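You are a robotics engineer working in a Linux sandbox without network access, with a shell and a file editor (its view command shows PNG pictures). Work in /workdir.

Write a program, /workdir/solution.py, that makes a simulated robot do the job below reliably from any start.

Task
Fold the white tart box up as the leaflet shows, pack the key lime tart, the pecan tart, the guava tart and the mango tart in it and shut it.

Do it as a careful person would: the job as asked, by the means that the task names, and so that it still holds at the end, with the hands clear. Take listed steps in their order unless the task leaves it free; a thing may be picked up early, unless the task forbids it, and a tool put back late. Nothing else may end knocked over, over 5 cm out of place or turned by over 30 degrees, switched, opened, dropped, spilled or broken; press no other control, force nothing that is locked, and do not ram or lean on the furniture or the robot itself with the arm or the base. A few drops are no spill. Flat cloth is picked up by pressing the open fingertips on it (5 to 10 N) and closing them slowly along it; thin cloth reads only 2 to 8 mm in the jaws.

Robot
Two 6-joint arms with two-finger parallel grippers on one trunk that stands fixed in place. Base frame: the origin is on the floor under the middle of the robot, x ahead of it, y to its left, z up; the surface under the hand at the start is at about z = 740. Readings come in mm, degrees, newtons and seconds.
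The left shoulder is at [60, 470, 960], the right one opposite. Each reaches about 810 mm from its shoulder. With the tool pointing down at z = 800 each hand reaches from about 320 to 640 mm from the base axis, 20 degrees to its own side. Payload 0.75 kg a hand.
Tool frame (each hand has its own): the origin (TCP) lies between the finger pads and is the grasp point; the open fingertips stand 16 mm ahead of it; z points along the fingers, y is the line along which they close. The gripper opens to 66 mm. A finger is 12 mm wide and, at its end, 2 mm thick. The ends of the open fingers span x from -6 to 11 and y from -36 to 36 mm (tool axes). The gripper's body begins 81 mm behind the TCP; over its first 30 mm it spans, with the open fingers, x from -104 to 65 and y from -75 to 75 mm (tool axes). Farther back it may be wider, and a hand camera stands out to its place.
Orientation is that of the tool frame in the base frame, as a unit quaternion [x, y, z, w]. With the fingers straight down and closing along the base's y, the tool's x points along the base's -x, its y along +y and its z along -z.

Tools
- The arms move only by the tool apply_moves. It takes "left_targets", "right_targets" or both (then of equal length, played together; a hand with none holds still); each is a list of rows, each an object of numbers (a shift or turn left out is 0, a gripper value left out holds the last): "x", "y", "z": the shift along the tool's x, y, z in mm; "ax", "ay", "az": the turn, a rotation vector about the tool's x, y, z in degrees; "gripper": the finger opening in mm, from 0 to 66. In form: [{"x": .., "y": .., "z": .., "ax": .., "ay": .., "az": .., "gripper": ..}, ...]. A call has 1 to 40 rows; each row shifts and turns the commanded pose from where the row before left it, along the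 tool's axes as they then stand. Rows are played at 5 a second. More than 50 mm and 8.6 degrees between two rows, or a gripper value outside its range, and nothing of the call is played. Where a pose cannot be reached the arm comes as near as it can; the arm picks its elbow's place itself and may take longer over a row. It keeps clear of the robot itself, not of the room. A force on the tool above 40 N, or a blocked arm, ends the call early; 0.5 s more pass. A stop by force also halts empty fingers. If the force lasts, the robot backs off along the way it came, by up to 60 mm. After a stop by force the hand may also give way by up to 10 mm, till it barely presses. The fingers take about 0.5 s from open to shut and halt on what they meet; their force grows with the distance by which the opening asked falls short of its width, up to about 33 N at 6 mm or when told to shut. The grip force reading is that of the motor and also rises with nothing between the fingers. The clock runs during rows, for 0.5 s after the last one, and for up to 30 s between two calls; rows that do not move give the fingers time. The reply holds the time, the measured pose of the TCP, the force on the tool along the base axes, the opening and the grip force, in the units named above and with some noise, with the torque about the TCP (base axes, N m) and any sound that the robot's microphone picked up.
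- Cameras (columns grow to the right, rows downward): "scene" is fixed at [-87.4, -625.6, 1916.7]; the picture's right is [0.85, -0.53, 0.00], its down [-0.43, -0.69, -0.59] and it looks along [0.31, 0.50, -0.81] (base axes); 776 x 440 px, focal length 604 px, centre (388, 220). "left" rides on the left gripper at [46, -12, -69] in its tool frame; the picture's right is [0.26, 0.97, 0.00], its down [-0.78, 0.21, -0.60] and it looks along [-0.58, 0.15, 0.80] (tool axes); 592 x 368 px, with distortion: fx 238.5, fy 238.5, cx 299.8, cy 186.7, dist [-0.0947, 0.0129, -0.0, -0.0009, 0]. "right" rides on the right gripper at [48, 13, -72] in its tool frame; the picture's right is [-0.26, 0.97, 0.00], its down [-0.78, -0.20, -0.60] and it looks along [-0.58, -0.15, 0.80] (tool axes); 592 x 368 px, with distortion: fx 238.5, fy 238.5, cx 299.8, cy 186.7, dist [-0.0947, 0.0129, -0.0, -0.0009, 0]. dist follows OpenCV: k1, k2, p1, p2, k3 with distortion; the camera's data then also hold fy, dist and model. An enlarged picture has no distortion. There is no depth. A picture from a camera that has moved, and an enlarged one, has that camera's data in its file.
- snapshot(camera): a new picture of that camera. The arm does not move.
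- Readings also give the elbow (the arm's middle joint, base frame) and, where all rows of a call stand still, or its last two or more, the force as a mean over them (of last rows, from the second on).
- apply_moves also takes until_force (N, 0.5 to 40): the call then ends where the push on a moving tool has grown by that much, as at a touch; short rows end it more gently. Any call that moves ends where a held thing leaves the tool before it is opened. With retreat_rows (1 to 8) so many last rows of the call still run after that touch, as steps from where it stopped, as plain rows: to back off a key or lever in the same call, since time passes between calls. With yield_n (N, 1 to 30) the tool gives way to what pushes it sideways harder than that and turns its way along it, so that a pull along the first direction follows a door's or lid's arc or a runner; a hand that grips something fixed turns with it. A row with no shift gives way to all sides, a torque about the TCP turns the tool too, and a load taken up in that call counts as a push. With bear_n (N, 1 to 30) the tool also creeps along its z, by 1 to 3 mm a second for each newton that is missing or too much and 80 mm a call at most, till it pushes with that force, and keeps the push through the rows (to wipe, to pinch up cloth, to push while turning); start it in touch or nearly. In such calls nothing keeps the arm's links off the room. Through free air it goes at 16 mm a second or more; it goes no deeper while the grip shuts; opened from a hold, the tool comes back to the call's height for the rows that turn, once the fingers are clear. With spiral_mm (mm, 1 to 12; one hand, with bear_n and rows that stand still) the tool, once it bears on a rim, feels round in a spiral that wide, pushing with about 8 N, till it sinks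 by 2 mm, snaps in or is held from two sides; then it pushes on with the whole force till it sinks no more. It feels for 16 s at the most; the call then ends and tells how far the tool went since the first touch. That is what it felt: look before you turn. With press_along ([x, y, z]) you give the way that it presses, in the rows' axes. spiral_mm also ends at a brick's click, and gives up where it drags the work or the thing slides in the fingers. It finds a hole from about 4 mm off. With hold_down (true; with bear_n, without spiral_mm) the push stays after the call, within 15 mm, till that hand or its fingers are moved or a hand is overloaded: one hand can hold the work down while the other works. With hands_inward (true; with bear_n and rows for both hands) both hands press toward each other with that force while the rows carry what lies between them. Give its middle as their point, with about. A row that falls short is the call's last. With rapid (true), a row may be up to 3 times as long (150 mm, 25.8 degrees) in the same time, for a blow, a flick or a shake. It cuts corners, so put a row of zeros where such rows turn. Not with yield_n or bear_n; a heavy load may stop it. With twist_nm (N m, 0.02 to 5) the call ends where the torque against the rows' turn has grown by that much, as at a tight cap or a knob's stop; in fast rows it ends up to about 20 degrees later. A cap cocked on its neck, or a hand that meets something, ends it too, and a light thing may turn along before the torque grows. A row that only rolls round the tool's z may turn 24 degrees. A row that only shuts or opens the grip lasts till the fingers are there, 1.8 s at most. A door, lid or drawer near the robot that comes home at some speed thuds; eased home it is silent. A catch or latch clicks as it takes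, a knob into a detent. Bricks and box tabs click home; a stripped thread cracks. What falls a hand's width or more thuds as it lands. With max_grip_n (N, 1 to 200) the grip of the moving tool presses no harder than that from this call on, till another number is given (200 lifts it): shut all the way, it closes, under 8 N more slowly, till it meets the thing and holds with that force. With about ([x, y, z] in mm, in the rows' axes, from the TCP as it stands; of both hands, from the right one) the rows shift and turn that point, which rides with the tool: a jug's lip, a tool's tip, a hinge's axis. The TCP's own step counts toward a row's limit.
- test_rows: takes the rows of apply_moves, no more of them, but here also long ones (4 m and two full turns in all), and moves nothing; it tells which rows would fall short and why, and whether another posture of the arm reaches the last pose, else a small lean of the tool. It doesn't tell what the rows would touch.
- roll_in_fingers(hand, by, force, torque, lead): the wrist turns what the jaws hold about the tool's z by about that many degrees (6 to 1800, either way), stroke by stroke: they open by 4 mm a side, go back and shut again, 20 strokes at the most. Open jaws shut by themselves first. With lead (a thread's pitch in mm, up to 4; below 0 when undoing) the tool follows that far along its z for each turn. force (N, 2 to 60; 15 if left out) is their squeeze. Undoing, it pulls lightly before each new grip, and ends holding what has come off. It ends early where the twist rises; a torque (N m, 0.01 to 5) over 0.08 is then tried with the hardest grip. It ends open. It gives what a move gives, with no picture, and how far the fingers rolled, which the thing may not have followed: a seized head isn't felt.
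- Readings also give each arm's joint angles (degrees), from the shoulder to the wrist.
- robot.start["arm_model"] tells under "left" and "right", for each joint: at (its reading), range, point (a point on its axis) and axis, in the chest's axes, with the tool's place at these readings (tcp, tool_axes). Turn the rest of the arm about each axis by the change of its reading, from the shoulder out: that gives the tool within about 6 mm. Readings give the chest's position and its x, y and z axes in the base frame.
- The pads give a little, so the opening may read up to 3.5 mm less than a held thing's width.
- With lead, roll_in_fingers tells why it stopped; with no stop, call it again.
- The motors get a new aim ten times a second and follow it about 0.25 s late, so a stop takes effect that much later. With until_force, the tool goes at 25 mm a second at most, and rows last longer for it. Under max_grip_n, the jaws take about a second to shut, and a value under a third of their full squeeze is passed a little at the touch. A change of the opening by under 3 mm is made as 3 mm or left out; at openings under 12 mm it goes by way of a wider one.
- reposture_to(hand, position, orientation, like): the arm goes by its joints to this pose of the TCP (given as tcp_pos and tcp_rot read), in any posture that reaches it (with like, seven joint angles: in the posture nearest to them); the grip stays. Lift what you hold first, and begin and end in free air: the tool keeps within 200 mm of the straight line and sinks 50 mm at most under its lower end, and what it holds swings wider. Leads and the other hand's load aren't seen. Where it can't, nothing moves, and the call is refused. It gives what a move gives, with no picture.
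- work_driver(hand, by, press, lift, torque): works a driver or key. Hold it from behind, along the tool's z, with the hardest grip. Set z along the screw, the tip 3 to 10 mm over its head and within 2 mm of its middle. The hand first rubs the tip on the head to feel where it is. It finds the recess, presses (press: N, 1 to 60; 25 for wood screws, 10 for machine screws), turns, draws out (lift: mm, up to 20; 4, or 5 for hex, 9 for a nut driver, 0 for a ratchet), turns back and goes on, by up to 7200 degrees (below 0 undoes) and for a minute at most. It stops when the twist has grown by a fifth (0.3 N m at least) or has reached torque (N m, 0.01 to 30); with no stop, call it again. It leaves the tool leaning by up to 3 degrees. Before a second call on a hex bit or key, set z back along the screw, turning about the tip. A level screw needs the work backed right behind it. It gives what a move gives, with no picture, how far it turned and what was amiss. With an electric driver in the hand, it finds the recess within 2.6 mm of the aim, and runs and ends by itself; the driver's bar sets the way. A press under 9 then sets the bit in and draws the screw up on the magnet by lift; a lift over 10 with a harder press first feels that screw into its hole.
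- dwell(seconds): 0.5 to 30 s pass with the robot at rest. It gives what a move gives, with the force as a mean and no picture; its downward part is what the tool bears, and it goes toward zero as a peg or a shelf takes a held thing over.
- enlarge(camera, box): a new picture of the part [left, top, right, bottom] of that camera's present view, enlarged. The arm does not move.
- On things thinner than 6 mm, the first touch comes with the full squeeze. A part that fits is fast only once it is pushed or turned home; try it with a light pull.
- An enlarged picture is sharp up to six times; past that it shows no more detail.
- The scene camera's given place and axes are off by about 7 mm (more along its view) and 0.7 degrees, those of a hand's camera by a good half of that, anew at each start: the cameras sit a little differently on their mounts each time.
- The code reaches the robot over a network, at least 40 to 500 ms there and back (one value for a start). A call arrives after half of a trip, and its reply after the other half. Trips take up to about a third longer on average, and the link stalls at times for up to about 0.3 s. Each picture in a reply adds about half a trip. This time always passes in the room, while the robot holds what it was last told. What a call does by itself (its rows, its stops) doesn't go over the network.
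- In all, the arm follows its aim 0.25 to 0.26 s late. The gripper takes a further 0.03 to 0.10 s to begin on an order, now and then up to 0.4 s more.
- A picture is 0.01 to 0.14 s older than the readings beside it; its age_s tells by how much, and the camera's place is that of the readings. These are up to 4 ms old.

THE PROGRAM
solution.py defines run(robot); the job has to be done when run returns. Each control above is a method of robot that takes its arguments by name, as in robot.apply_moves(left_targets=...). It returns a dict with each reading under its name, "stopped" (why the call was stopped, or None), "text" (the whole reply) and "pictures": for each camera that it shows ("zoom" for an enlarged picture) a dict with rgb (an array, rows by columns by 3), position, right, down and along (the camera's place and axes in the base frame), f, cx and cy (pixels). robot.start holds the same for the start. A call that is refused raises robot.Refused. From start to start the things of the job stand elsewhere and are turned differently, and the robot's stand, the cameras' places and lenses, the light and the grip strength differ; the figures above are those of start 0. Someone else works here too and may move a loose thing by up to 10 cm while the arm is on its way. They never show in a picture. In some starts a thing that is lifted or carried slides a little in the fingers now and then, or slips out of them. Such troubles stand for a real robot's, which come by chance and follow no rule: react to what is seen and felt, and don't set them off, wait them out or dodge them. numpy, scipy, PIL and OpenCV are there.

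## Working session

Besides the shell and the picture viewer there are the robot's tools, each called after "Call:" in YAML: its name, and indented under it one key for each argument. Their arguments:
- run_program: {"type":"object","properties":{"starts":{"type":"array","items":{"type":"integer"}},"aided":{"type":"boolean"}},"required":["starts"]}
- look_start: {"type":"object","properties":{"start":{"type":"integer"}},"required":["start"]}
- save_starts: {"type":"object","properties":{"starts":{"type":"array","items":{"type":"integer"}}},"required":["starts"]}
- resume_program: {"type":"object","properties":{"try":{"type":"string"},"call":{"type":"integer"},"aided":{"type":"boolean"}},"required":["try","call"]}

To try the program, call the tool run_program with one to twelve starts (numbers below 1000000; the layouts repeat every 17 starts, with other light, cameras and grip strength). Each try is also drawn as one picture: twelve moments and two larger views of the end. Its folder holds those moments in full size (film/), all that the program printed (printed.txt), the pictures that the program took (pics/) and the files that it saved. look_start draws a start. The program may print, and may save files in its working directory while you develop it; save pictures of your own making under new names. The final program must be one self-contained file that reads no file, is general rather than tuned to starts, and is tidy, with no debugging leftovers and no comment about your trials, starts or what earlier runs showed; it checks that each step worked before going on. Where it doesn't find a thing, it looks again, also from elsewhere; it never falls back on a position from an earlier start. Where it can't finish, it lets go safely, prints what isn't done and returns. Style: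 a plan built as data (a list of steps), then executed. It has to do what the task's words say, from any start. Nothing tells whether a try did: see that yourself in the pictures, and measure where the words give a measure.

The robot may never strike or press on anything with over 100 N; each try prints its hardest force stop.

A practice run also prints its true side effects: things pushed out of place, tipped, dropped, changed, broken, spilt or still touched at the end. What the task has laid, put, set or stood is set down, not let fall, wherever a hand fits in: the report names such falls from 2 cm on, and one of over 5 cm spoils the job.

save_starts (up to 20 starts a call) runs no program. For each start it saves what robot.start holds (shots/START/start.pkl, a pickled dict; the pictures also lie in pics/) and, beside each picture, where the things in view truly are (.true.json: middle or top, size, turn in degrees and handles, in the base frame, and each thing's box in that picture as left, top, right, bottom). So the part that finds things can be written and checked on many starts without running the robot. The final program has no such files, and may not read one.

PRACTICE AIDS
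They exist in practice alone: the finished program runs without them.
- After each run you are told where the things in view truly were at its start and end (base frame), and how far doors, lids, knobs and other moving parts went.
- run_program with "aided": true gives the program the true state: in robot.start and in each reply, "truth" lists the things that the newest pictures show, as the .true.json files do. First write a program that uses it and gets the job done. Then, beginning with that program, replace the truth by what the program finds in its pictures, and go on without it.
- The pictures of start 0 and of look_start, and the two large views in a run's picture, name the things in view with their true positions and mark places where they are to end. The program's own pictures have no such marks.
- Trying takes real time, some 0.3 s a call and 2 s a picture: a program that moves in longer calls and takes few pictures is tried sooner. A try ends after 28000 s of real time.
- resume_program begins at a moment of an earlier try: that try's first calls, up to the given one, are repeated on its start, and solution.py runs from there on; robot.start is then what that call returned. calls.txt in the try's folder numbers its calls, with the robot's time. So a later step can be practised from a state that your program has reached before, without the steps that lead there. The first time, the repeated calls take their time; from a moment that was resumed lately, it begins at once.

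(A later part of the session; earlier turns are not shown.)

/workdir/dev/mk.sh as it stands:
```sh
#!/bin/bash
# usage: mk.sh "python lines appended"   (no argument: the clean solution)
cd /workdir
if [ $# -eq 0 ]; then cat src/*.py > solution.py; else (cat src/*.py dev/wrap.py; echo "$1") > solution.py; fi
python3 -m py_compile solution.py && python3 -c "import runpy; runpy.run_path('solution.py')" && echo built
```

View /tmp/a.png

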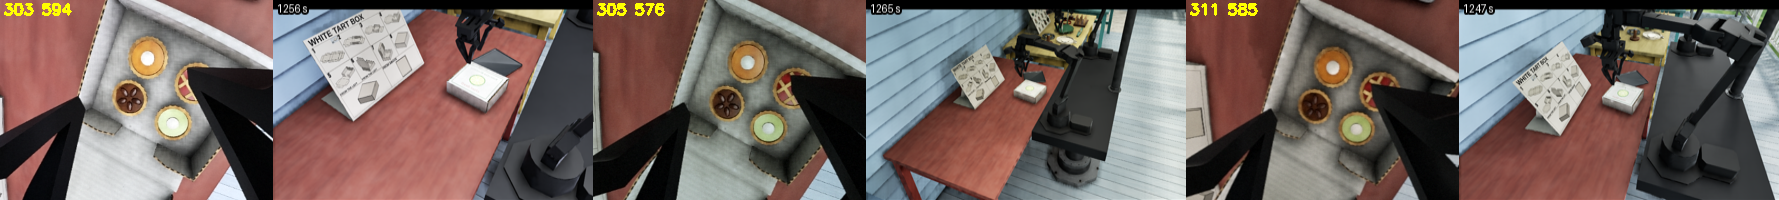

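Call:
run_program:
  starts: [312,313,314,315,316,1001,2003,4005,7002,9001]

```text
start 312: the program ran to its end; ended at 1275 s after 535 calls; force stops 0; side effects: none; picture: runs/081_start312/film.png
truly, at the start (base frame, mm): white tart box middle [417.0, 76.0, 741.0], turned 1.0 degrees; key lime tart middle [526.0, -199.0, 754.0], turned 166.0 degrees; white tart box inside top [417.0, 78.0, 743.0], turned 1.0 degrees; pecan tart middle [446.0, -179.0, 754.0], turned -169.0 degrees; guava tart middle [506.0, -278.0, 754.0], turned -144.0 degrees; mango tart middle [427.0, -259.0, 754.0], turned -119.0 degrees; white tart box left side middle [299.0, 74.0, 741.0], turned to 0.0 degrees (shut 90.0, open 0.0); white tart box left front ear middle [301.0, -34.0, 741.0], turned to -0.0 degrees (shut 90.0, open 0.0); white tart box left back ear middle [297.0, 181.0, 741.0], turned to 0.0 degrees (shut 90.0, open 0.0); white tart box front wall middle [419.0, -32.0, 741.0], turned to -0.0 degrees (shut 90.0, open 0.0); white tart box back wall middle [415.0, 185.0, 741.0], turned to -0.0 degrees (shut 90.0, open 0.0); white tart box wall top middle [420.0, -62.0, 741.0], turned to -0.0 degrees (shut 90.0, open 0.0); white tart box inner wall middle [421.0, -91.0, 741.0], turned to -0.0 degrees (shut 90.0, open 0.0); white tart box right side middle [535.0, 79.0, 741.0], turned to 0.0 degrees (shut 90.0, open 0.0); small baking tin middle [476.0, -229.0, 744.0], turned 166.0 degrees; white tart box left lid wing middle [305.0, 288.0, 741.0], turned to 0.0 degrees (shut 90.0, open 0.0)
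truly, at the end (base frame, mm): white tart box inside top [348.0, 18.0, 743.0], turned -10.0 degrees; small baking tin middle [476.0, -229.0, 744.0], turned 166.0 degrees; white tart box back wall middle [363.0, 98.0, 768.0], turned to 87.6 degrees (shut 90.0, open 0.0); white tart box wall top middle [334.0, -60.0, 794.0], turned to 93.9 degrees (shut 90.0, open 0.0); white tart box front wall middle [333.0, -64.0, 768.0], turned to 89.5 degrees (shut 90.0, open 0.0); white tart box lid flap middle [335.0, -52.0, 774.0], turned to 87.9 degrees (shut 90.0, open 0.0); white tart box inner wall middle [334.0, -57.0, 768.0], turned to 85.3 degrees (shut 90.0, open 0.0); white tart box lid middle [349.0, 24.0, 795.0], turned to 91.8 degrees (shut 90.0, open 0.0)
truly, parts that move: white tart box left side turns from 90 (shut) to 0 (open) degrees: 0 at the start, 0 to 159 on the way, 90 at the end; white tart box left front ear turns from 90 (shut) to 0 (open) degrees: -0 at the start, -71.9 to 152.4 on the way, 89.6 at the end; white tart box left back ear turns from 90 (shut) to 0 (open) degrees: 0 at the start, -71.9 to 154.3 on the way, 89.5 at the end; white tart box front wall turns from 90 (shut) to 0 (open) degrees: -0 at the start, -3.9 to 90.5 on the way, 89.5 at the end; white tart box back wall turns from 90 (shut) to 0 (open) degrees: -0 at the start, -1.4 to 90.5 on the way, 87.6 at the end; white tart box wall top turns from 90 (shut) to 0 (open) degrees: -0 at the start, -0.1 to 98.2 on the way, 93.9 at the end; white tart box inner wall turns from 90 (shut) to 0 (open) degrees: -0 at the start, -0 to 110.9 on the way, 85.3 at the end; white tart box right side turns from 90 (shut) to 0 (open) degrees: 0 at the start, 0 to 159.6 on the way, 90 at the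 end
pack the pecan tart: the tart seems to have moved
The box is folded, packed and shut.

start 313: the program ran to its end; ended at 1267 s after 550 calls; force stops 0; side effects: none; picture: runs/081_start313/film.png
truly, at the start (base frame, mm): white tart box middle [312.0, 229.0, 741.0], turned 13.0 degrees; key lime tart middle [439.0, -184.0, 754.0], turned 96.0 degrees; white tart box inside top [312.0, 231.0, 743.0], turned 13.0 degrees; pecan tart middle [431.0, -103.0, 754.0], turned 121.0 degrees; guava tart middle [358.0, -193.0, 754.0], turned 146.0 degrees; mango tart middle [349.0, -111.0, 754.0], turned 171.0 degrees; small baking tin middle [394.0, -148.0, 744.0], turned 96.0 degrees; white tart box front wall middle [336.0, 123.0, 741.0], turned to -0.0 degrees (shut 90.0, open 0.0); white tart box right front ear middle [451.0, 150.0, 741.0], turned to -0.0 degrees (shut 90.0, open 0.0); white tart box right side middle [427.0, 255.0, 741.0], turned to 0.0 degrees (shut 90.0, open 0.0); white tart box wall top middle [342.0, 94.0, 741.0], turned to -0.0 degrees (shut 90.0, open 0.0); white tart box inner wall middle [348.0, 66.0, 741.0], turned to -0.0 degrees (shut 90.0, open 0.0); white tart box left front ear middle [220.0, 98.0, 741.0], turned to -0.0 degrees (shut 90.0, open 0.0); white tart box back wall middle [288.0, 335.0, 741.0], turned to -0.0 degrees (shut 90.0, open 0.0); white tart box left side middle [197.0, 203.0, 741.0], turned to 0.0 degrees (shut 90.0, open 0.0); white tart box right back ear middle [404.0, 360.0, 741.0], turned to 0.0 degrees (shut 90.0, open 0.0)
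truly, at the end (base frame, mm): white tart box inside top [353.0, 60.0, 743.0], turned -8.0 degrees; white tart box back wall middle [365.0, 140.0, 768.0], turned to 87.6 degrees (shut 90.0, open 0.0); small baking tin middle [397.0, -146.0, 744.0], turned 95.0 degrees; white tart box lid middle [354.0, 65.0, 795.0], turned to 92.0 degrees (shut 90.0, open 0.0); white tart box left lid wing middle [270.0, 74.0, 775.0], turned to 96.0 degrees (shut 90.0, open 0.0); white tart box left side middle [263.0, 71.0, 768.0], turned to 90.4 degrees (shut 90.0, open 0.0); white tart box wall top middle [341.0, -20.0, 794.0], turned to 94.0 degrees (shut 90.0, open 0.0); tart box leaflet middle [717.0, 356.0, 873.0], turned -87.0 degrees
truly, parts that move: white tart box front wall turns from 90 (shut) to 0 (open) degrees: -0 at the start, -3.2 to 90.5 on the way, 89.5 at the end; white tart box right front ear turns from 90 (shut) to 0 (open) degrees: -0 at the start, -74.4 to 147.6 on the way, 89.6 at the end; white tart box right side turns from 90 (shut) to 0 (open) degrees: 0 at the start, 0 to 159.8 on the way, 90 at the end; white tart box wall top turns from 90 (shut) to 0 (open) degrees: -0 at the start, -0.1 to 98.3 on the way, 94 at the end; white tart box inner wall turns from 90 (shut) to 0 (open) degrees: -0 at the start, -0 to 111.9 on the way, 85.2 at the end; white tart box left front ear turns from 90 (shut) to 0 (open) degrees: -0 at the start, -74.1 to 151.7 on the way, 89.6 at the end; white tart box back wall turns from 90 (shut) to 0 (open) degrees: -0 at the start, -1.1 to 90.5 on the way, 87.6 at the end; white tart box left side turns from 90 (shut) to 0 (open) degrees: 0 at the start, 0 to 159.7 on the way, 90.4 at the end
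The box is folded, packed and shut.

start 314: the program ran to its end; ended at 1391 s after 549 calls; force stops 0; side effects: none; picture: runs/081_start314/film.png
truly, at the start (base frame, mm): white tart box middle [410.0, 144.0, 741.0], turned -167.0 degrees; key lime tart middle [540.0, -378.0, 754.0], turned 82.0 degrees; white tart box inside top [410.0, 142.0, 743.0], turned -167.0 degrees; pecan tart middle [552.0, -297.0, 754.0], turned 107.0 degrees; guava tart middle [459.0, -366.0, 754.0], turned 132.0 degrees; mango tart middle [471.0, -285.0, 754.0], turned 157.0 degrees; small baking tin middle [505.0, -332.0, 744.0], turned 82.0 degrees; white tart box right back ear middle [319.0, 12.0, 741.0], turned to 0.0 degrees (shut 90.0, open 0.0); white tart box lid flap middle [481.0, -158.0, 741.0], turned to 0.0 degrees (shut 90.0, open 0.0); white tart box right side middle [295.0, 117.0, 741.0], turned to 0.0 degrees (shut 90.0, open 0.0); white tart box right lid wing middle [354.0, -90.0, 741.0], turned to 0.0 degrees (shut 90.0, open 0.0); white tart box back wall middle [434.0, 38.0, 741.0], turned to -0.0 degrees (shut 90.0, open 0.0); white tart box lid middle [458.0, -62.0, 741.0], turned to 0.0 degrees (shut 90.0, open 0.0); white tart box right front ear middle [270.0, 221.0, 741.0], turned to -0.0 degrees (shut 90.0, open 0.0); white tart box front wall middle [385.0, 249.0, 741.0], turned to -0.0 degrees (shut 90.0, open 0.0); white tart box left back ear middle [549.0, 66.0, 741.0], turned to 0.0 degrees (shut 90.0, open 0.0)
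truly, at the end (base frame, mm): white tart box inside top [352.0, 17.0, 743.0], turned -11.0 degrees; small baking tin middle [505.0, -332.0, 744.0], turned 82.0 degrees; white tart box back wall middle [368.0, 97.0, 768.0], turned to 87.6 degrees (shut 90.0, open 0.0); white tart box wall top middle [336.0, -61.0, 794.0], turned to 94.0 degrees (shut 90.0, open 0.0); white tart box front wall middle [336.0, -65.0, 768.0], turned to 89.5 degrees (shut 90.0, open 0.0); white tart box inner wall middle [337.0, -58.0, 768.0], turned to 85.2 degrees (shut 90.0, open 0.0); white tart box lid flap middle [338.0, -53.0, 773.0], turned to 87.4 degrees (shut 90.0, open 0.0); white tart box lid middle [353.0, 23.0, 795.0], turned to 92.3 degrees (shut 90.0, open 0.0)
truly, parts that move: white tart box right back ear turns from 90 (shut) to 0 (open) degrees: 0 at the start, -69.7 to 153.5 on the way, 89.5 at the end; white tart box lid flap turns from 90 (shut) to 0 (open) degrees: 0 at the start, -19.3 to 96.1 on the way, 87.4 at the end; white tart box right side turns from 90 (shut) to 0 (open) degrees: 0 at the start, 0 to 159.7 on the way, 90 at the end; white tart box right lid wing turns from 90 (shut) to 0 (open) degrees: 0 at the start, 0 to 162.5 on the way, 92.3 at the end; white tart box back wall turns from 90 (shut) to 0 (open) degrees: -0 at the start, -1.4 to 90.5 on the way, 87.6 at the end; white tart box lid turns from 90 (shut) to 0 (open) degrees: 0 at the start, -11.1 to 92.3 on the way, 92.3 at the end; white tart box right front ear turns from 90 (shut) to 0 (open) degrees: -0 at the start, -74.4 to 148.6 on the way, 89.6 at the end; white tart box front wall turns from 90 (shut) to 0 (open) degrees: -0 at the start, -3 to 90.5 on the way, 89.5 at the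 end
The box is folded, packed and shut.

start 315: the program ran to its end; ended at 1333 s after 524 calls; force stops 0; side effects: none; picture: runs/081_start315/film.png
truly, at the start (base frame, mm): white tart box middle [428.0, 91.0, 741.0], turned 15.0 degrees; key lime tart middle [439.0, -383.0, 754.0], turned 30.0 degrees; white tart box inside top [428.0, 93.0, 743.0], turned 15.0 degrees; pecan tart middle [510.0, -343.0, 754.0], turned 55.0 degrees; guava tart middle [398.0, -312.0, 754.0], turned 80.0 degrees; mango tart middle [469.0, -271.0, 754.0], turned 105.0 degrees; small baking tin middle [454.0, -327.0, 744.0], turned 30.0 degrees; white tart box left front ear middle [342.0, -43.0, 741.0], turned to -0.0 degrees (shut 90.0, open 0.0); white tart box left side middle [314.0, 61.0, 741.0], turned to 0.0 degrees (shut 90.0, open 0.0); white tart box front wall middle [456.0, -13.0, 741.0], turned to -0.0 degrees (shut 90.0, open 0.0); white tart box wall top middle [464.0, -42.0, 741.0], turned to -0.0 degrees (shut 90.0, open 0.0); white tart box inner wall middle [471.0, -70.0, 741.0], turned to -0.0 degrees (shut 90.0, open 0.0); white tart box left back ear middle [286.0, 165.0, 741.0], turned to 0.0 degrees (shut 90.0, open 0.0); white tart box back wall middle [400.0, 196.0, 741.0], turned to -0.0 degrees (shut 90.0, open 0.0); white tart box right front ear middle [570.0, 18.0, 741.0], turned to -0.0 degrees (shut 90.0, open 0.0); white tart box right side middle [542.0, 122.0, 741.0], turned to 0.0 degrees (shut 90.0, open 0.0)
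truly, at the end (base frame, mm): white tart box inside top [346.0, 12.0, 743.0], turned -10.0 degrees; small baking tin middle [454.0, -327.0, 744.0], turned 30.0 degrees; white tart box wall top middle [332.0, -67.0, 794.0], turned to 94.3 degrees (shut 90.0, open 0.0); white tart box back wall middle [360.0, 92.0, 768.0], turned to 87.7 degrees (shut 90.0, open 0.0); white tart box front wall middle [331.0, -70.0, 768.0], turned to 89.5 degrees (shut 90.0, open 0.0); white tart box inner wall middle [332.0, -63.0, 768.0], turned to 84.9 degrees (shut 90.0, open 0.0); white tart box lid flap middle [333.0, -59.0, 768.0], turned to 85.9 degrees (shut 90.0, open 0.0); white tart box lid middle [347.0, 17.0, 792.0], turned to 93.9 degrees (shut 90.0, open 0.0)
truly, parts that move: white tart box left front ear turns from 90 (shut) to 0 (open) degrees: -0 at the start, -72.5 to 153 on the way, 89.6 at the end; white tart box left side turns from 90 (shut) to 0 (open) degrees: 0 at the start, 0 to 159.1 on the way, 90.2 at the end; white tart box front wall turns from 90 (shut) to 0 (open) degrees: -0 at the start, -1.8 to 90.5 on the way, 89.5 at the end; white tart box wall top turns from 90 (shut) to 0 (open) degrees: -0 at the start, -0.1 to 97.9 on the way, 94.3 at the end; white tart box inner wall turns from 90 (shut) to 0 (open) degrees: -0 at the start, -0 to 108.9 on the way, 84.9 at the end; white tart box left back ear turns from 90 (shut) to 0 (open) degrees: 0 at the start, -72.4 to 152.7 on the way, 89.5 at the end; white tart box back wall turns from 90 (shut) to 0 (open) degrees: -0 at the start, -1.4 to 90.5 on the way, 87.7 at the end; white tart box right front ear turns from 90 (shut) to 0 (open) degrees: -0 at the start, -74.5 to 148.7 on the way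, 89.6 at the end
pack the key lime tart: the tart seems to have moved
The box is folded, packed and shut.

start 316: the program ran to its end; ended at 1216 s after 530 calls; force stops 0; side effects: none; picture: runs/081_start316/film.png
truly, at the start (base frame, mm): white tart box middle [302.0, 131.0, 741.0], turned -21.0 degrees; key lime tart middle [499.0, -329.0, 754.0], turned 97.0 degrees; white tart box inside top [303.0, 132.0, 743.0], turned -21.0 degrees; pecan tart middle [488.0, -247.0, 754.0], turned 122.0 degrees; guava tart middle [417.0, -339.0, 754.0], turned 147.0 degrees; mango tart middle [407.0, -258.0, 754.0], turned 172.0 degrees; small baking tin middle [453.0, -293.0, 744.0], turned 97.0 degrees; white tart box front wall middle [263.0, 29.0, 741.0], turned to -0.0 degrees (shut 90.0, open 0.0); white tart box wall top middle [253.0, 2.0, 741.0], turned to -0.0 degrees (shut 90.0, open 0.0); white tart box inner wall middle [242.0, -26.0, 741.0], turned to -0.0 degrees (shut 90.0, open 0.0); white tart box right front ear middle [374.0, -12.0, 741.0], turned to -0.0 degrees (shut 90.0, open 0.0); white tart box right side middle [412.0, 88.0, 741.0], turned to 0.0 degrees (shut 90.0, open 0.0); white tart box left front ear middle [153.0, 72.0, 741.0], turned to -0.0 degrees (shut 90.0, open 0.0); white tart box left side middle [192.0, 173.0, 741.0], turned to 0.0 degrees (shut 90.0, open 0.0); white tart box back wall middle [341.0, 232.0, 741.0], turned to -0.0 degrees (shut 90.0, open 0.0); white tart box right back ear middle [451.0, 189.0, 741.0], turned to 0.0 degrees (shut 90.0, open 0.0)
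truly, at the end (base frame, mm): white tart box inside top [352.0, 6.0, 743.0], turned -9.0 degrees; small baking tin middle [453.0, -293.0, 744.0], turned 97.0 degrees; white tart box wall top middle [340.0, -73.0, 794.0], turned to 94.0 degrees (shut 90.0, open 0.0); white tart box front wall middle [339.0, -76.0, 768.0], turned to 89.5 degrees (shut 90.0, open 0.0); white tart box back wall middle [365.0, 86.0, 768.0], turned to 87.6 degrees (shut 90.0, open 0.0); white tart box lid flap middle [341.0, -65.0, 775.0], turned to 88.1 degrees (shut 90.0, open 0.0); white tart box inner wall middle [340.0, -69.0, 768.0], turned to 85.3 degrees (shut 90.0, open 0.0)
truly, parts that move: white tart box front wall turns from 90 (shut) to 0 (open) degrees: -0 at the start, -0.1 to 90.5 on the way, 89.5 at the end; white tart box wall top turns from 90 (shut) to 0 (open) degrees: -0 at the start, -0.2 to 98.3 on the way, 94 at the end; white tart box inner wall turns from 90 (shut) to 0 (open) degrees: -0 at the start, -0 to 111.2 on the way, 85.3 at the end; white tart box right front ear turns from 90 (shut) to 0 (open) degrees: -0 at the start, -73.7 to 151.8 on the way, 89.6 at the end; white tart box right side turns from 90 (shut) to 0 (open) degrees: 0 at the start, 0 to 159.5 on the way, 90 at the end; white tart box left front ear turns from 90 (shut) to 0 (open) degrees: -0 at the start, -74.6 to 152.3 on the way, 89.6 at the end; white tart box left side turns from 90 (shut) to 0 (open) degrees: 0 at the start, 0 to 159.8 on the way, 89.9 at the end; white tart box back wall turns from 90 (shut) to 0 (open) degrees: -0 at the start, -1 to 90.5 on the way, 87.6 at the end
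The box is folded, packed and shut.

start 1001: the program ran to its end; ended at 99 s after 51 calls; force stops 0; side effects: none; picture: runs/081_start1001/film.png
truly, at the start (base frame, mm): white tart box middle [333.0, 292.0, 741.0], turned -155.0 degrees; key lime tart middle [408.0, -203.0, 754.0], turned 126.0 degrees; white tart box inside top [333.0, 290.0, 743.0], turned -155.0 degrees; pecan tart middle [360.0, -136.0, 754.0], turned 151.0 degrees; guava tart middle [342.0, -251.0, 754.0], turned 176.0 degrees; mango tart middle [294.0, -184.0, 754.0], turned -159.0 degrees; white tart box right back ear middle [270.0, 145.0, 741.0], turned to 0.0 degrees (shut 90.0, open 0.0); white tart box right lid wing middle [325.0, 52.0, 741.0], turned to 0.0 degrees (shut 90.0, open 0.0); white tart box back wall middle [378.0, 194.0, 741.0], turned to -0.0 degrees (shut 90.0, open 0.0); white tart box lid middle [421.0, 100.0, 741.0], turned to 0.0 degrees (shut 90.0, open 0.0); white tart box right side middle [225.0, 243.0, 741.0], turned to 0.0 degrees (shut 90.0, open 0.0); small baking tin middle [351.0, -193.0, 744.0], turned 126.0 degrees; white tart box lid flap middle [462.0, 11.0, 741.0], turned to 0.0 degrees (shut 90.0, open 0.0); white tart box left lid wing middle [520.0, 142.0, 741.0], turned to 0.0 degrees (shut 90.0, open 0.0); white tart box left back ear middle [485.0, 244.0, 741.0], turned to 0.0 degrees (shut 90.0, open 0.0); white tart box left side middle [440.0, 341.0, 741.0], turned to 0.0 degrees (shut 90.0, open 0.0)
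truly, at the end (base frame, mm): white tart box middle [333.0, 292.0, 741.0], turned -155.0 degrees; key lime tart middle [408.0, -203.0, 754.0], turned 126.0 degrees; white tart box inside top [333.0, 290.0, 743.0], turned -155.0 degrees; pecan tart middle [360.0, -136.0, 754.0], turned 151.0 degrees; guava tart middle [342.0, -251.0, 754.0], turned 176.0 degrees; mango tart middle [294.0, -184.0, 754.0], turned -159.0 degrees; white tart box front wall middle [287.0, 390.0, 741.0], turned to -0.0 degrees (shut 90.0, open 0.0); white tart box wall top middle [275.0, 418.0, 741.0], turned to -0.0 degrees (shut 90.0, open 0.0); white tart box left front ear middle [395.0, 439.0, 741.0], turned to -0.0 degrees (shut 90.0, open 0.0); white tart box inner wall middle [263.0, 444.0, 741.0], turned to -0.0 degrees (shut 90.0, open 0.0); white tart box left side middle [440.0, 341.0, 741.0], turned to 0.0 degrees (shut 90.0, open 0.0); small baking tin middle [351.0, -193.0, 744.0], turned 126.0 degrees; white tart box back wall middle [378.0, 194.0, 741.0], turned to -0.0 degrees (shut 90.0, open 0.0); tart box leaflet middle [626.0, 359.0, 873.0], turned -73.0 degrees; white tart box left back ear middle [485.0, 244.0, 741.0], turned to 0.0 degrees (shut 90.0, open 0.0); white tart box lid middle [421.0, 100.0, 741.0], turned to 0.0 degrees (shut 90.0, open 0.0)
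truly, parts that move: white tart box right back ear turns from 90 (shut) to 0 (open) degrees: 0 at the start, 0 to 0 on the way, 0 at the end; white tart box right lid wing turns from 90 (shut) to 0 (open) degrees: 0 at the start, 0 to 0 on the way, 0 at the end; white tart box back wall turns from 90 (shut) to 0 (open) degrees: -0 at the start, -0 to -0 on the way, -0 at the end; white tart box lid turns from 90 (shut) to 0 (open) degrees: 0 at the start, 0 to 0 on the way, 0 at the end; white tart box right side turns from 90 (shut) to 0 (open) degrees: 0 at the start, 0 to 0 on the way, 0 at the end; white tart box lid flap turns from 90 (shut) to 0 (open) degrees: 0 at the start, 0 to 0 on the way, 0 at the end; white tart box left lid wing turns from 90 (shut) to 0 (open) degrees: 0 at the start, 0 to 0 on the way, 0 at the end; white tart box left back ear turns from 90 (shut) to 0 (open) degrees: 0 at the start, 0 to 0 on the way, 0 at the end
measure the leaflet: the leaflet is not where it seemed to be
measure the leaflet: the leaflet is not where it seemed to be
measure the leaflet: the leaflet is not where it seemed to be
measure the leaflet: the leaflet is not where it seemed to be
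measure the leaflet: the leaflet is not where it seemed to be
Not done: measure the leaflet; move the tin out of the way; fold, pack and shut the box

start 2003: the program ran to its end; ended at 1305 s after 591 calls; force stops 0; side effects: none; picture: runs/081_start2003/film.png
truly, at the start (base frame, mm): white tart box middle [502.0, 264.0, 741.0], turned 3.0 degrees; key lime tart middle [340.0, 20.0, 754.0], turned -111.0 degrees; white tart box inside top [502.0, 266.0, 743.0], turned 3.0 degrees; pecan tart middle [310.0, -57.0, 754.0], turned -86.0 degrees; guava tart middle [416.0, -10.0, 754.0], turned -61.0 degrees; mango tart middle [387.0, -86.0, 754.0], turned -36.0 degrees; small baking tin middle [363.0, -33.0, 744.0], turned -111.0 degrees; white tart box left side middle [384.0, 257.0, 741.0], turned to 0.0 degrees (shut 90.0, open 0.0); white tart box left back ear middle [379.0, 365.0, 741.0], turned to 0.0 degrees (shut 90.0, open 0.0); white tart box back wall middle [496.0, 372.0, 741.0], turned to -0.0 degrees (shut 90.0, open 0.0); white tart box left front ear middle [391.0, 150.0, 741.0], turned to -0.0 degrees (shut 90.0, open 0.0); white tart box left lid wing middle [383.0, 472.0, 741.0], turned to 0.0 degrees (shut 90.0, open 0.0); white tart box front wall middle [509.0, 156.0, 741.0], turned to -0.0 degrees (shut 90.0, open 0.0); white tart box lid middle [491.0, 475.0, 741.0], turned to 0.0 degrees (shut 90.0, open 0.0); white tart box inner wall middle [512.0, 97.0, 741.0], turned to -0.0 degrees (shut 90.0, open 0.0); white tart box wall top middle [510.0, 126.0, 741.0], turned to -0.0 degrees (shut 90.0, open 0.0)
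truly, at the end (base frame, mm): white tart box back wall middle [391.0, 250.0, 768.0], turned to 87.6 degrees (shut 90.0, open 0.0); white tart box lid middle [379.0, 175.0, 794.0], turned to 92.7 degrees (shut 90.0, open 0.0); white tart box left lid wing middle [293.0, 186.0, 774.0], turned to 91.6 degrees (shut 90.0, open 0.0); white tart box left side middle [287.0, 183.0, 768.0], turned to 89.9 degrees (shut 90.0, open 0.0); white tart box right side middle [468.0, 153.0, 768.0], turned to 89.9 degrees (shut 90.0, open 0.0); white tart box wall top middle [365.0, 91.0, 794.0], turned to 93.9 degrees (shut 90.0, open 0.0); white tart box inner wall middle [365.0, 95.0, 768.0], turned to 85.3 degrees (shut 90.0, open 0.0); white tart box front wall middle [364.0, 88.0, 768.0], turned to 89.5 degrees (shut 90.0, open 0.0)
truly, parts that move: white tart box left side turns from 90 (shut) to 0 (open) degrees: 0 at the start, 0 to 159 on the way, 89.9 at the end; white tart box left back ear turns from 90 (shut) to 0 (open) degrees: 0 at the start, -71.9 to 153.5 on the way, 89.5 at the end; white tart box back wall turns from 90 (shut) to 0 (open) degrees: -0 at the start, -0.6 to 90.5 on the way, 87.6 at the end; white tart box left front ear turns from 90 (shut) to 0 (open) degrees: -0 at the start, -72 to 151.9 on the way, 89.6 at the end; white tart box left lid wing turns from 90 (shut) to 0 (open) degrees: 0 at the start, -0.1 to 160.9 on the way, 91.6 at the end; white tart box front wall turns from 90 (shut) to 0 (open) degrees: -0 at the start, -2 to 90.5 on the way, 89.5 at the end; white tart box lid turns from 90 (shut) to 0 (open) degrees: 0 at the start, -1.3 to 92.7 on the way, 92.7 at the end; white tart box inner wall turns from 90 (shut) to 0 (open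) degrees: -0 at the start, -0 to 111.1 on the way, 85.3 at the end
The box is folded, packed and shut.

start 4005: the program ran to its end; ended at 1261 s after 544 calls; force stops 1, the hardest at 41 N; side effects: none; picture: runs/081_start4005/film.png
truly, at the start (base frame, mm): white tart box middle [302.0, 131.0, 741.0], turned -21.0 degrees; key lime tart middle [499.0, -329.0, 754.0], turned 97.0 degrees; white tart box inside top [303.0, 132.0, 743.0], turned -21.0 degrees; pecan tart middle [488.0, -247.0, 754.0], turned 122.0 degrees; guava tart middle [417.0, -339.0, 754.0], turned 147.0 degrees; mango tart middle [407.0, -258.0, 754.0], turned 172.0 degrees; small baking tin middle [453.0, -293.0, 744.0], turned 97.0 degrees; white tart box front wall middle [263.0, 29.0, 741.0], turned to -0.0 degrees (shut 90.0, open 0.0); white tart box wall top middle [253.0, 2.0, 741.0], turned to -0.0 degrees (shut 90.0, open 0.0); white tart box inner wall middle [242.0, -26.0, 741.0], turned to -0.0 degrees (shut 90.0, open 0.0); white tart box right front ear middle [374.0, -12.0, 741.0], turned to -0.0 degrees (shut 90.0, open 0.0); white tart box right side middle [412.0, 88.0, 741.0], turned to 0.0 degrees (shut 90.0, open 0.0); white tart box left front ear middle [153.0, 72.0, 741.0], turned to -0.0 degrees (shut 90.0, open 0.0); white tart box left side middle [192.0, 173.0, 741.0], turned to 0.0 degrees (shut 90.0, open 0.0); white tart box back wall middle [341.0, 232.0, 741.0], turned to -0.0 degrees (shut 90.0, open 0.0); white tart box right back ear middle [451.0, 189.0, 741.0], turned to 0.0 degrees (shut 90.0, open 0.0)
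truly, at the end (base frame, mm): white tart box inside top [354.0, 16.0, 743.0], turned -10.0 degrees; small baking tin middle [453.0, -293.0, 744.0], turned 97.0 degrees; white tart box wall top middle [340.0, -63.0, 794.0], turned to 93.9 degrees (shut 90.0, open 0.0); white tart box back wall middle [367.0, 96.0, 768.0], turned to 87.6 degrees (shut 90.0, open 0.0); white tart box front wall middle [340.0, -66.0, 768.0], turned to 89.5 degrees (shut 90.0, open 0.0); white tart box inner wall middle [341.0, -59.0, 768.0], turned to 85.3 degrees (shut 90.0, open 0.0); white tart box lid flap middle [342.0, -55.0, 772.0], turned to 87.3 degrees (shut 90.0, open 0.0); white tart box lid middle [355.0, 22.0, 794.0], turned to 92.4 degrees (shut 90.0, open 0.0)
truly, parts that move: white tart box front wall turns from 90 (shut) to 0 (open) degrees: -0 at the start, -1.9 to 90.5 on the way, 89.5 at the end; white tart box wall top turns from 90 (shut) to 0 (open) degrees: -0 at the start, -0.1 to 98 on the way, 93.9 at the end; white tart box inner wall turns from 90 (shut) to 0 (open) degrees: -0 at the start, -0 to 110.9 on the way, 85.3 at the end; white tart box right front ear turns from 90 (shut) to 0 (open) degrees: -0 at the start, -73.4 to 149.9 on the way, 89.6 at the end; white tart box right side turns from 90 (shut) to 0 (open) degrees: 0 at the start, 0 to 159.5 on the way, 90 at the end; white tart box left front ear turns from 90 (shut) to 0 (open) degrees: -0 at the start, -75.5 to 150.9 on the way, 89.6 at the end; white tart box left side turns from 90 (shut) to 0 (open) degrees: 0 at the start, 0 to 160.1 on the way, 90 at the end; white tart box back wall turns from 90 (shut) to 0 (open) degrees: -0 at the start, -1.6 to 90.5 on the way, 87.6 at the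 end
roll the inner wall over: stopped in row 20 (left hand): the force on the tool passed its limit at 41 N (the readings are from after the stop); the commanded pose is now the measured one
The box is folded, packed and shut.

start 7002: the program ran to its end; ended at 930 s after 379 calls; force stops 0; side effects: tb sheet was pushed out of place; picture: runs/081_start7002/film.png
truly, at the start (base frame, mm): white tart box middle [333.0, 292.0, 741.0], turned -155.0 degrees; key lime tart middle [408.0, -203.0, 754.0], turned 126.0 degrees; white tart box inside top [333.0, 290.0, 743.0], turned -155.0 degrees; pecan tart middle [360.0, -136.0, 754.0], turned 151.0 degrees; guava tart middle [342.0, -251.0, 754.0], turned 176.0 degrees; mango tart middle [294.0, -184.0, 754.0], turned -159.0 degrees; small baking tin middle [351.0, -193.0, 744.0], turned 126.0 degrees; white tart box right back ear middle [270.0, 145.0, 741.0], turned to 0.0 degrees (shut 90.0, open 0.0); white tart box right lid wing middle [325.0, 52.0, 741.0], turned to 0.0 degrees (shut 90.0, open 0.0); white tart box back wall middle [378.0, 194.0, 741.0], turned to -0.0 degrees (shut 90.0, open 0.0); white tart box lid middle [421.0, 100.0, 741.0], turned to 0.0 degrees (shut 90.0, open 0.0); white tart box lid flap middle [462.0, 11.0, 741.0], turned to 0.0 degrees (shut 90.0, open 0.0); white tart box right side middle [225.0, 243.0, 741.0], turned to 0.0 degrees (shut 90.0, open 0.0); white tart box left lid wing middle [520.0, 142.0, 741.0], turned to 0.0 degrees (shut 90.0, open 0.0); white tart box left back ear middle [485.0, 244.0, 741.0], turned to 0.0 degrees (shut 90.0, open 0.0); white tart box left side middle [440.0, 341.0, 741.0], turned to 0.0 degrees (shut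 90.0, open 0.0)
truly, at the end (base frame, mm): white tart box middle [312.0, -146.0, 746.0], turned -7.0 degrees; key lime tart middle [487.0, -309.0, 754.0], turned 107.0 degrees; white tart box inside top [312.0, -144.0, 747.0], turned -7.0 degrees; pecan tart middle [482.0, -250.0, 754.0], turned 134.0 degrees; guava tart middle [441.0, -342.0, 754.0], turned 146.0 degrees; mango tart middle [420.0, -275.0, 754.0], turned 169.0 degrees; white tart box wall top middle [297.0, -259.0, 793.0], turned to 27.9 degrees (shut 90.0, open 0.0); white tart box inner wall middle [300.0, -235.0, 805.0], turned to 79.5 degrees (shut 90.0, open 0.0); white tart box front wall middle [300.0, -242.0, 769.0], turned to 51.9 degrees (shut 90.0, open 0.0); white tart box right front ear middle [363.0, -231.0, 775.0], turned to 88.5 degrees (shut 90.0, open 0.0); white tart box left front ear middle [241.0, -216.0, 771.0], turned to 89.3 degrees (shut 90.0, open 0.0); small baking tin middle [482.0, -297.0, 744.0], turned 92.0 degrees; white tart box right side middle [402.0, -156.0, 775.0], turned to 91.5 degrees (shut 90.0, open 0.0); tart box leaflet middle [626.0, 359.0, 873.0], turned -73.0 degrees; white tart box lid flap middle [349.0, 162.0, 745.0], turned to 1.3 degrees (shut 90.0, open 0.0); white tart box left side middle [222.0, -134.0, 770.0], turned to 91.7 degrees (shut 90.0, open 0.0)
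truly, parts that move: white tart box right back ear turns from 90 (shut) to 0 (open) degrees: 0 at the start, -71.1 to 153.3 on the way, 88.1 at the end; white tart box right lid wing turns from 90 (shut) to 0 (open) degrees: 0 at the start, 0 to 0.3 on the way, 0.3 at the end; white tart box back wall turns from 90 (shut) to 0 (open) degrees: -0 at the start, -2 to 1.6 on the way, 0.8 at the end; white tart box lid turns from 90 (shut) to 0 (open) degrees: 0 at the start, -0.6 to 0.4 on the way, 0.2 at the end; white tart box lid flap turns from 90 (shut) to 0 (open) degrees: 0 at the start, 0 to 1.3 on the way, 1.3 at the end; white tart box right side turns from 90 (shut) to 0 (open) degrees: 0 at the start, 0 to 159.9 on the way, 91.5 at the end; white tart box left lid wing turns from 90 (shut) to 0 (open) degrees: 0 at the start, 0 to 1 on the way, 1 at the end; white tart box left back ear turns from 90 (shut) to 0 (open) degrees: 0 at the start, -72.4 to 154.3 on the way, 88.6 at the end
roll the inner wall over: no hold to carry the box by
roll the inner wall over: no hold to carry the box by
put the tin back: the box is in the way
put the tin back: the box is in the way
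put the tin back: the box is in the way
put the tin back: the box is in the way
put the tin back: the box is in the way
Not done: roll the inner wall over; click the tabs in; press the front wall home; raise the back wall; fold a wing in; fold a wing in; crease a wing; crease a wing; fold the flap in; pack the key lime tart; pack the pecan tart; pack the guava tart; pack the mango tart; shut the lid; put the tin back

start 9001: the program ran to its end; ended at 1160 s after 526 calls; force stops 0; side effects: none; picture: runs/081_start9001/film.png
truly, at the start (base frame, mm): white tart box middle [410.0, 144.0, 741.0], turned -167.0 degrees; key lime tart middle [540.0, -378.0, 754.0], turned 82.0 degrees; white tart box inside top [410.0, 142.0, 743.0], turned -167.0 degrees; pecan tart middle [552.0, -297.0, 754.0], turned 107.0 degrees; guava tart middle [459.0, -366.0, 754.0], turned 132.0 degrees; mango tart middle [471.0, -285.0, 754.0], turned 157.0 degrees; white tart box right back ear middle [319.0, 12.0, 741.0], turned to 0.0 degrees (shut 90.0, open 0.0); white tart box back wall middle [434.0, 38.0, 741.0], turned to -0.0 degrees (shut 90.0, open 0.0); white tart box right side middle [295.0, 117.0, 741.0], turned to 0.0 degrees (shut 90.0, open 0.0); white tart box right lid wing middle [354.0, -90.0, 741.0], turned to 0.0 degrees (shut 90.0, open 0.0); white tart box lid middle [458.0, -62.0, 741.0], turned to 0.0 degrees (shut 90.0, open 0.0); small baking tin middle [505.0, -332.0, 744.0], turned 82.0 degrees; white tart box left back ear middle [549.0, 66.0, 741.0], turned to 0.0 degrees (shut 90.0, open 0.0); white tart box right front ear middle [270.0, 221.0, 741.0], turned to -0.0 degrees (shut 90.0, open 0.0); white tart box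 front wall middle [385.0, 249.0, 741.0], turned to -0.0 degrees (shut 90.0, open 0.0); white tart box left side middle [525.0, 171.0, 741.0], turned to 0.0 degrees (shut 90.0, open 0.0)
truly, at the end (base frame, mm): white tart box inside top [350.0, 14.0, 743.0], turned -11.0 degrees; small baking tin middle [505.0, -332.0, 744.0], turned 82.0 degrees; white tart box back wall middle [365.0, 94.0, 768.0], turned to 87.6 degrees (shut 90.0, open 0.0); white tart box wall top middle [335.0, -65.0, 794.0], turned to 92.0 degrees (shut 90.0, open 0.0); white tart box front wall middle [335.0, -68.0, 768.0], turned to 89.5 degrees (shut 90.0, open 0.0); white tart box inner wall middle [336.0, -61.0, 768.0], turned to 87.2 degrees (shut 90.0, open 0.0); white tart box lid flap middle [337.0, -57.0, 773.0], turned to 87.6 degrees (shut 90.0, open 0.0); white tart box lid middle [351.0, 19.0, 795.0], turned to 92.1 degrees (shut 90.0, open 0.0)
truly, parts that move: white tart box right back ear turns from 90 (shut) to 0 (open) degrees: 0 at the start, -72.4 to 154.1 on the way, 89.5 at the end; white tart box back wall turns from 90 (shut) to 0 (open) degrees: -0 at the start, -1.1 to 90.5 on the way, 87.6 at the end; white tart box right side turns from 90 (shut) to 0 (open) degrees: 0 at the start, 0 to 159.7 on the way, 90 at the end; white tart box right lid wing turns from 90 (shut) to 0 (open) degrees: 0 at the start, -0.4 to 160.8 on the way, 91.6 at the end; white tart box lid turns from 90 (shut) to 0 (open) degrees: 0 at the start, -6.7 to 92.1 on the way, 92.1 at the end; white tart box left back ear turns from 90 (shut) to 0 (open) degrees: 0 at the start, -73.5 to 153.4 on the way, 89.5 at the end; white tart box right front ear turns from 90 (shut) to 0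 (open) degrees: -0 at the start, -74.1 to 147.7 on the way, 89.6 at the end; white tart box front wall turns from 90 (shut) to 0 (open) degrees: -0 at the start, -1.5 to 90.4 on the way, 89.5 at the end
The box is folded, packed and shut.
```

```bash
cd /workdir; ls runs/081_start1001/pics | grep png | tr '\n' ' '; echo; ls runs/081_start7002/pics | grep png | head -40 | tr '\n' ' '; sed -n 1,150p src/b_vision.py
```

```text
000_left.png 000_right.png 000_scene.png 001_scene.png 002_scene.png 006_left.png 008_left.png 011_left.png 013_left.png 016_left.png 020_right.png 024_right.png 026_right.png 029_right.png 031_right.png 034_left.png 036_left.png 037_scene.png 039_left.png 041_left.png 042_scene.png 044_left.png 046_left.png 047_scene.png 049_left.png 051_left.png 052_scene.png 054_left.png 056_left.png 057_scene.png 
000_left.png 000_right.png 000_scene.png 001_scene.png 002_scene.png 006_left.png 009_left.png 012_left.png 014_left.png 017_left.png 022_right.png 025_right.png 027_right.png 030_right.png 032_right.png 035_left.png 037_left.png 042_right.png 045_right.png 057_right.png 061_left.png 071_right.png 072_left.png 076_left.png 085_right.png 087_left.png 091_left.png 093_left.png 096_left.png 098_left.png 101_left.png 106_right.png 108_right.png 111_right.png 113_right.png 115_right.png 118_right.png 122_left.png 135_right.png 136_left.png 

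# ---------------------------------------------------------------- pictures

def camera_axes(picture):
    return turn(rotvec(np.column_stack([picture[k] for k in ('right', 'down', 'along')])))


# What makes a thing stand out from its surroundings, given red, green and blue.
FEATURES = {'card': lambda r, g, b: (g + b - r) / 2,
            'paper': lambda r, g, b: np.minimum(g, b) - 2 * np.maximum(b - r - 10, 0) - np.maximum(r - g, 0),
            'pastry': lambda r, g, b: g - b,
            'not table': lambda r, g, b: 100 * np.clip(1 - (r - g) / (0.35 * r + 10), 0, 1)}
FLOOR = 12.
DIRECTIONS = 16


class View:
    """A picture, the pose of its camera, and which of its pixels the robot leaves open."""

    def __init__(self, picture, pose, in_the_way, side=None, q=None):
        self.rgb = np.asarray(picture['rgb'], np.float32)
        (self.p, self.R), self.side, self.q = pose, side, q
        self.f = np.array([picture['f'], picture.get('fy', picture['f'])], float)
        self.c = np.array([picture['cx'], picture['cy']], float) - 0.5
        self.dist = np.array(picture.get('dist', np.zeros(5)), float)
        self.maps = {}
        height, width = self.rgb.shape[:2]
        grid = np.stack(np.meshgrid(np.arange(2, width, 4.), np.arange(2, height, 4.)), -1)
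        rays = self.rays(grid.reshape(-1, 2))
        hidden = np.any([s.blocks(self.p, rays) for s in in_the_way], 0).reshape(grid.shape[:2]).astype(np.uint8)
        hidden = cv2.dilate(hidden, np.ones((3, 3)))
        self.open = 1 - cv2.resize(hidden, (width, height), interpolation=cv2.INTER_NEAREST)
        self.open[:4] = self.open[-4:] = self.open[:, :4] = self.open[:, -4:] = 0

    def pixels(self, local):
        z = np.maximum(local[..., 2], 1e-3)
        x, y = local[..., 0] / z, local[..., 1] / z
        k1, k2, p1, p2, k3 = self.dist
        r = np.minimum(x * x + y * y, 6.)
        bent = [x * k + 2 * p1 * x * y + p2 * (r + 2 * x * x), y * k + p1 * (r + 2 * y * y) + 2 * p2 * x * y]
        return np.stack(bent, -1) * self.f + self.c

    def project(self, points, pose=None):
        p, R = pose or (self.p, self.R)
        return self.pixels((points - p) @ R)

    def edges(self, points, tangents, pose=None):
        """Where an outline that runs anticlockwise lies in the picture, and its outward normals there."""
        uv = self.project(points, pose)
        t = self.project(points + tangents, pose) - uv
        return uv, t[..., ::-1] * [-1, 1] / (np.linalg.norm(t, axis=-1, keepdims=True) + 1e-9)

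    def rays(self, uv):
        guess = np.clip((uv - self.c) / self.f, -3, 3)
        for _ in range(8):
            local = np.column_stack([guess, np.ones(len(guess))])
            guess = np.clip(guess + (uv - self.pixels(local)) / self.f, -3, 3)
        return local @ self.R.T

    def cells(self, uv):
        height, width = self.open.shape
        return np.clip(uv[..., 1] + 0.5, 0, height - 1).astype(int), np.clip(uv[..., 0] + 0.5, 0, width - 1).astype(int)

    def shows(self, uv):
        return self.open[self.cells(uv)] > 0

    def feature(self, name):
        if name not in self.maps:
            self.maps[name] = np.maximum(FEATURES[name](*cv2.split(cv2.GaussianBlur(self.rgb, (0, 0), 0.6))), 0)
        return self.maps[name]

    def votes(self, name, radius):
        """For each direction and pixel: how much speaks for an edge within a radius, where the feature ends."""
        if (name, radius) not in self.maps:
            F = self.feature(name)
            gx, gy = cv2.Sobel(F, cv2.CV_32F, 1, 0) / 8, cv2.Sobel(F, cv2.CV_32F, 0, 1) / 8
            drop = 3 * np.hypot(gx, gy) / (cv2.dilate(F, np.ones((5, 5))) + FLOOR)
            strength = np.clip((drop - 0.25) / 0.3, 0, 1) * self.open
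            heading = np.degrees(np.arctan2(-gy, -gx))
            disc = cv2.getStructuringElement(cv2.MORPH_ELLIPSE, (2 * radius + 1,) * 2)
            edges = (strength * (np.abs(wrap(heading - k * 360 / DIRECTIONS)) < 24) for k in range(DIRECTIONS))
            spread = (cv2.GaussianBlur(cv2.dilate(some, disc), (0, 0), 0.6 * radius) for some in edges)
            self.maps[name, radius] = np.array([(some - 0.35) * self.open for some in spread], np.float16)
        return self.maps[name, radius]

    def score(self, name, radius, points, tangents):
        uv, n = self.edges(points, tangents)
        k = np.rint(np.arctan2(n[..., 1], n[..., 0]) * DIRECTIONS / (2 * np.pi)).astype(int) % DIRECTIONS
        return self.votes(name, radius)[(k,) + self.cells(uv)].sum(-1, dtype=float)

    def match(self, name, uv, normals, reach):
        """Searches along each normal for the place where the feature ends: whether it is there, and the place."""
        s = np.arange(-reach - 3, reach + 3.01, 0.5)
        line = np.clip(uv[:, None] + normals[:, None] * s[:, None], -99, 9999).astype(np.float32)
        F = cv2.remap(self.feature(name), line[..., 0], line[..., 1], cv2.INTER_LINEAR)
        k, rows = np.arange(6, len(s) - 6), np.arange(len(uv))[:, None]
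        drop = (F[:, k - 3] - F[:, k + 3]) * self.shows(line[:, k])
        relative = drop / (F[:, k - 3] + FLOOR)
        best = (np.sqrt(np.maximum(drop * relative, 0)) * (relative > 0.3) * (1 - 0.5 * np.abs(s[k]) / reach)).argmax(1)
        near = k[best][:, None] + np.arange(-4, 5)
        weight = np.maximum(F[rows, near - 1] - F[rows, near + 1], 0) ** 2 + 1e-9
        offset = (weight * s[near]).sum(1) / weight.sum(1)
        return relative[rows[:, 0], best] > 0.3, uv + normals * offset[:, None]


# ---------------------------------------------------------------- the things

def along_outline(corners, spacing):
    """Evenly spaced points on a closed outline, with its direction at each."""
    corners, points, tangents = np.array(corners, float), [], []
    for a, b in zip(corners, np.roll(corners, -1, 0)):
        count = int(round(np.linalg.norm(b - a) / spacing))
        points += [a + (b - a) * (k + 0.5) / count for k in range(count)]
        tangents += [unit(b - a)] * count
    return np.array(points), np.array(tangents)


class Outline:
    """A rigid thing, known by an outline that runs anticlockwise as the cameras see it."""

    def __init__(self, feature, corners, spacing):
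        self.feature = feature
        self.points, self.tangents = along_outline(corners, spacing)

    def choose(self, view, state):
        return np.arange(len(self.points))

    def place(self, state, chosen):
        R, origin = placed(state)
        return self.points[chosen] @ R.T + origin, self.tangents[chosen] @ R.T


TART = Outline('pastry', [(24.6 * cs(a)[0], 24.6 * cs(a)[1], 22) for a in range(0, 360, 10)], 4)
TIN = Outline('not table', [(85, -85, 5), (85, 85, 5), (-85, 85, 5), (-85, -85, 5)], 8)
LEAFLET = Outline('paper', [(0, 212, 1), (0, -212, 1), (146, -212, 267), (146, 212, 267)], 10)


def leaflet_solids(state):
    R, origin = placed(state)
    return [solid(R @ rot(Y, 28.7), origin, ((0, -213, 0), (170, 213, 305)))]


def tin_solids(state):
    return [solid(*placed(state), ((-85, -85, -60), (85, 85, 8)), ((-68, -68, 0), (68, 68, 25)))]


CARD = 3.  # its thickness
SIDE_X, WING_X, FRONT_Y, BACK_Y = 91.4, 86.8, -83.2, 79.8  # creases, from the middle of the base
```

View /workdir/runs/081_start7002/film.png

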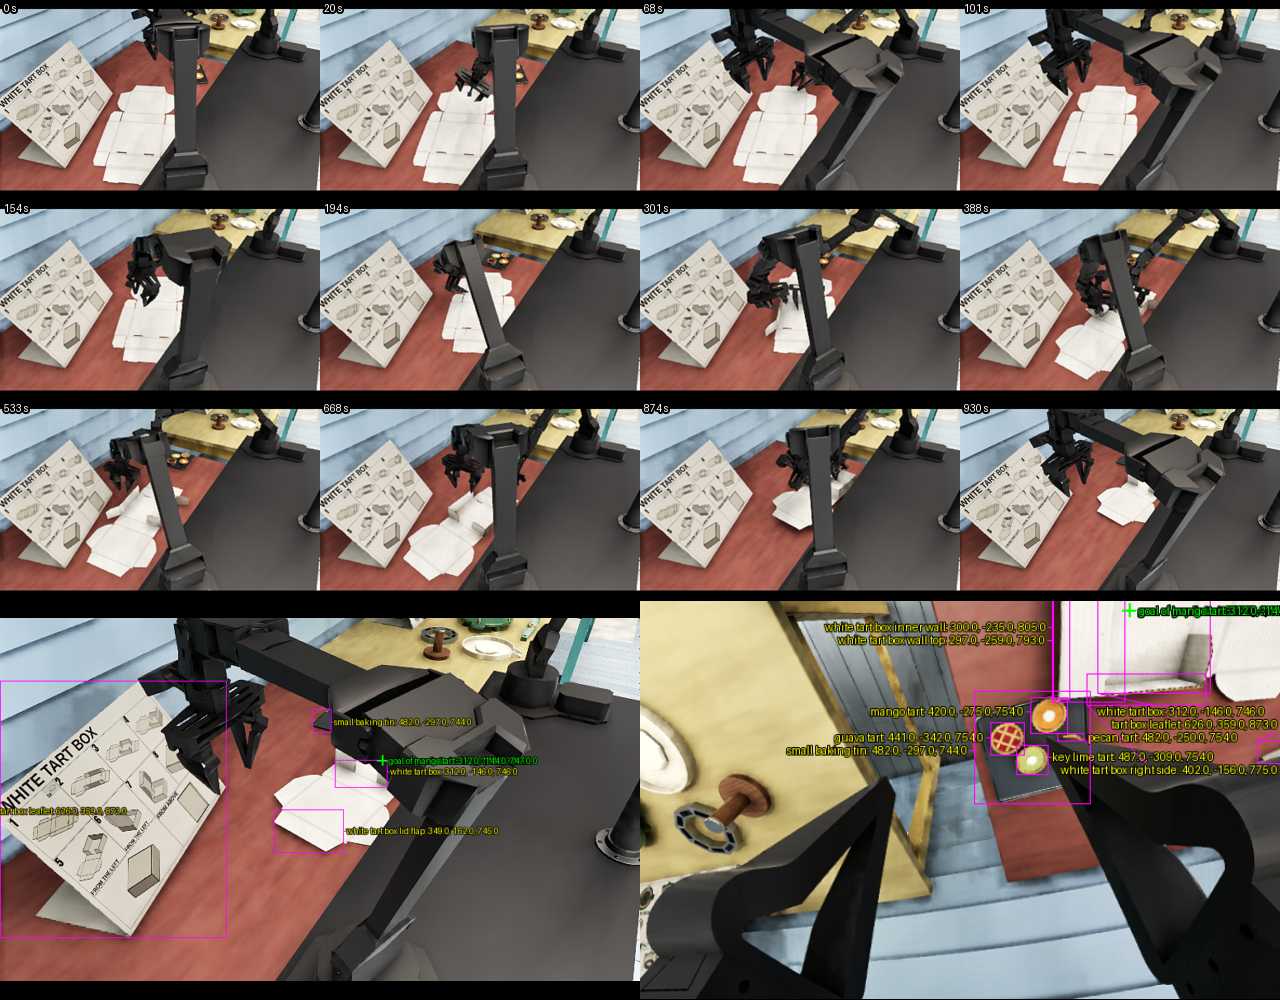

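```bash
cd /workdir; dev/mk.sh "CFG.update(stop=5)"
```

```text
built
```

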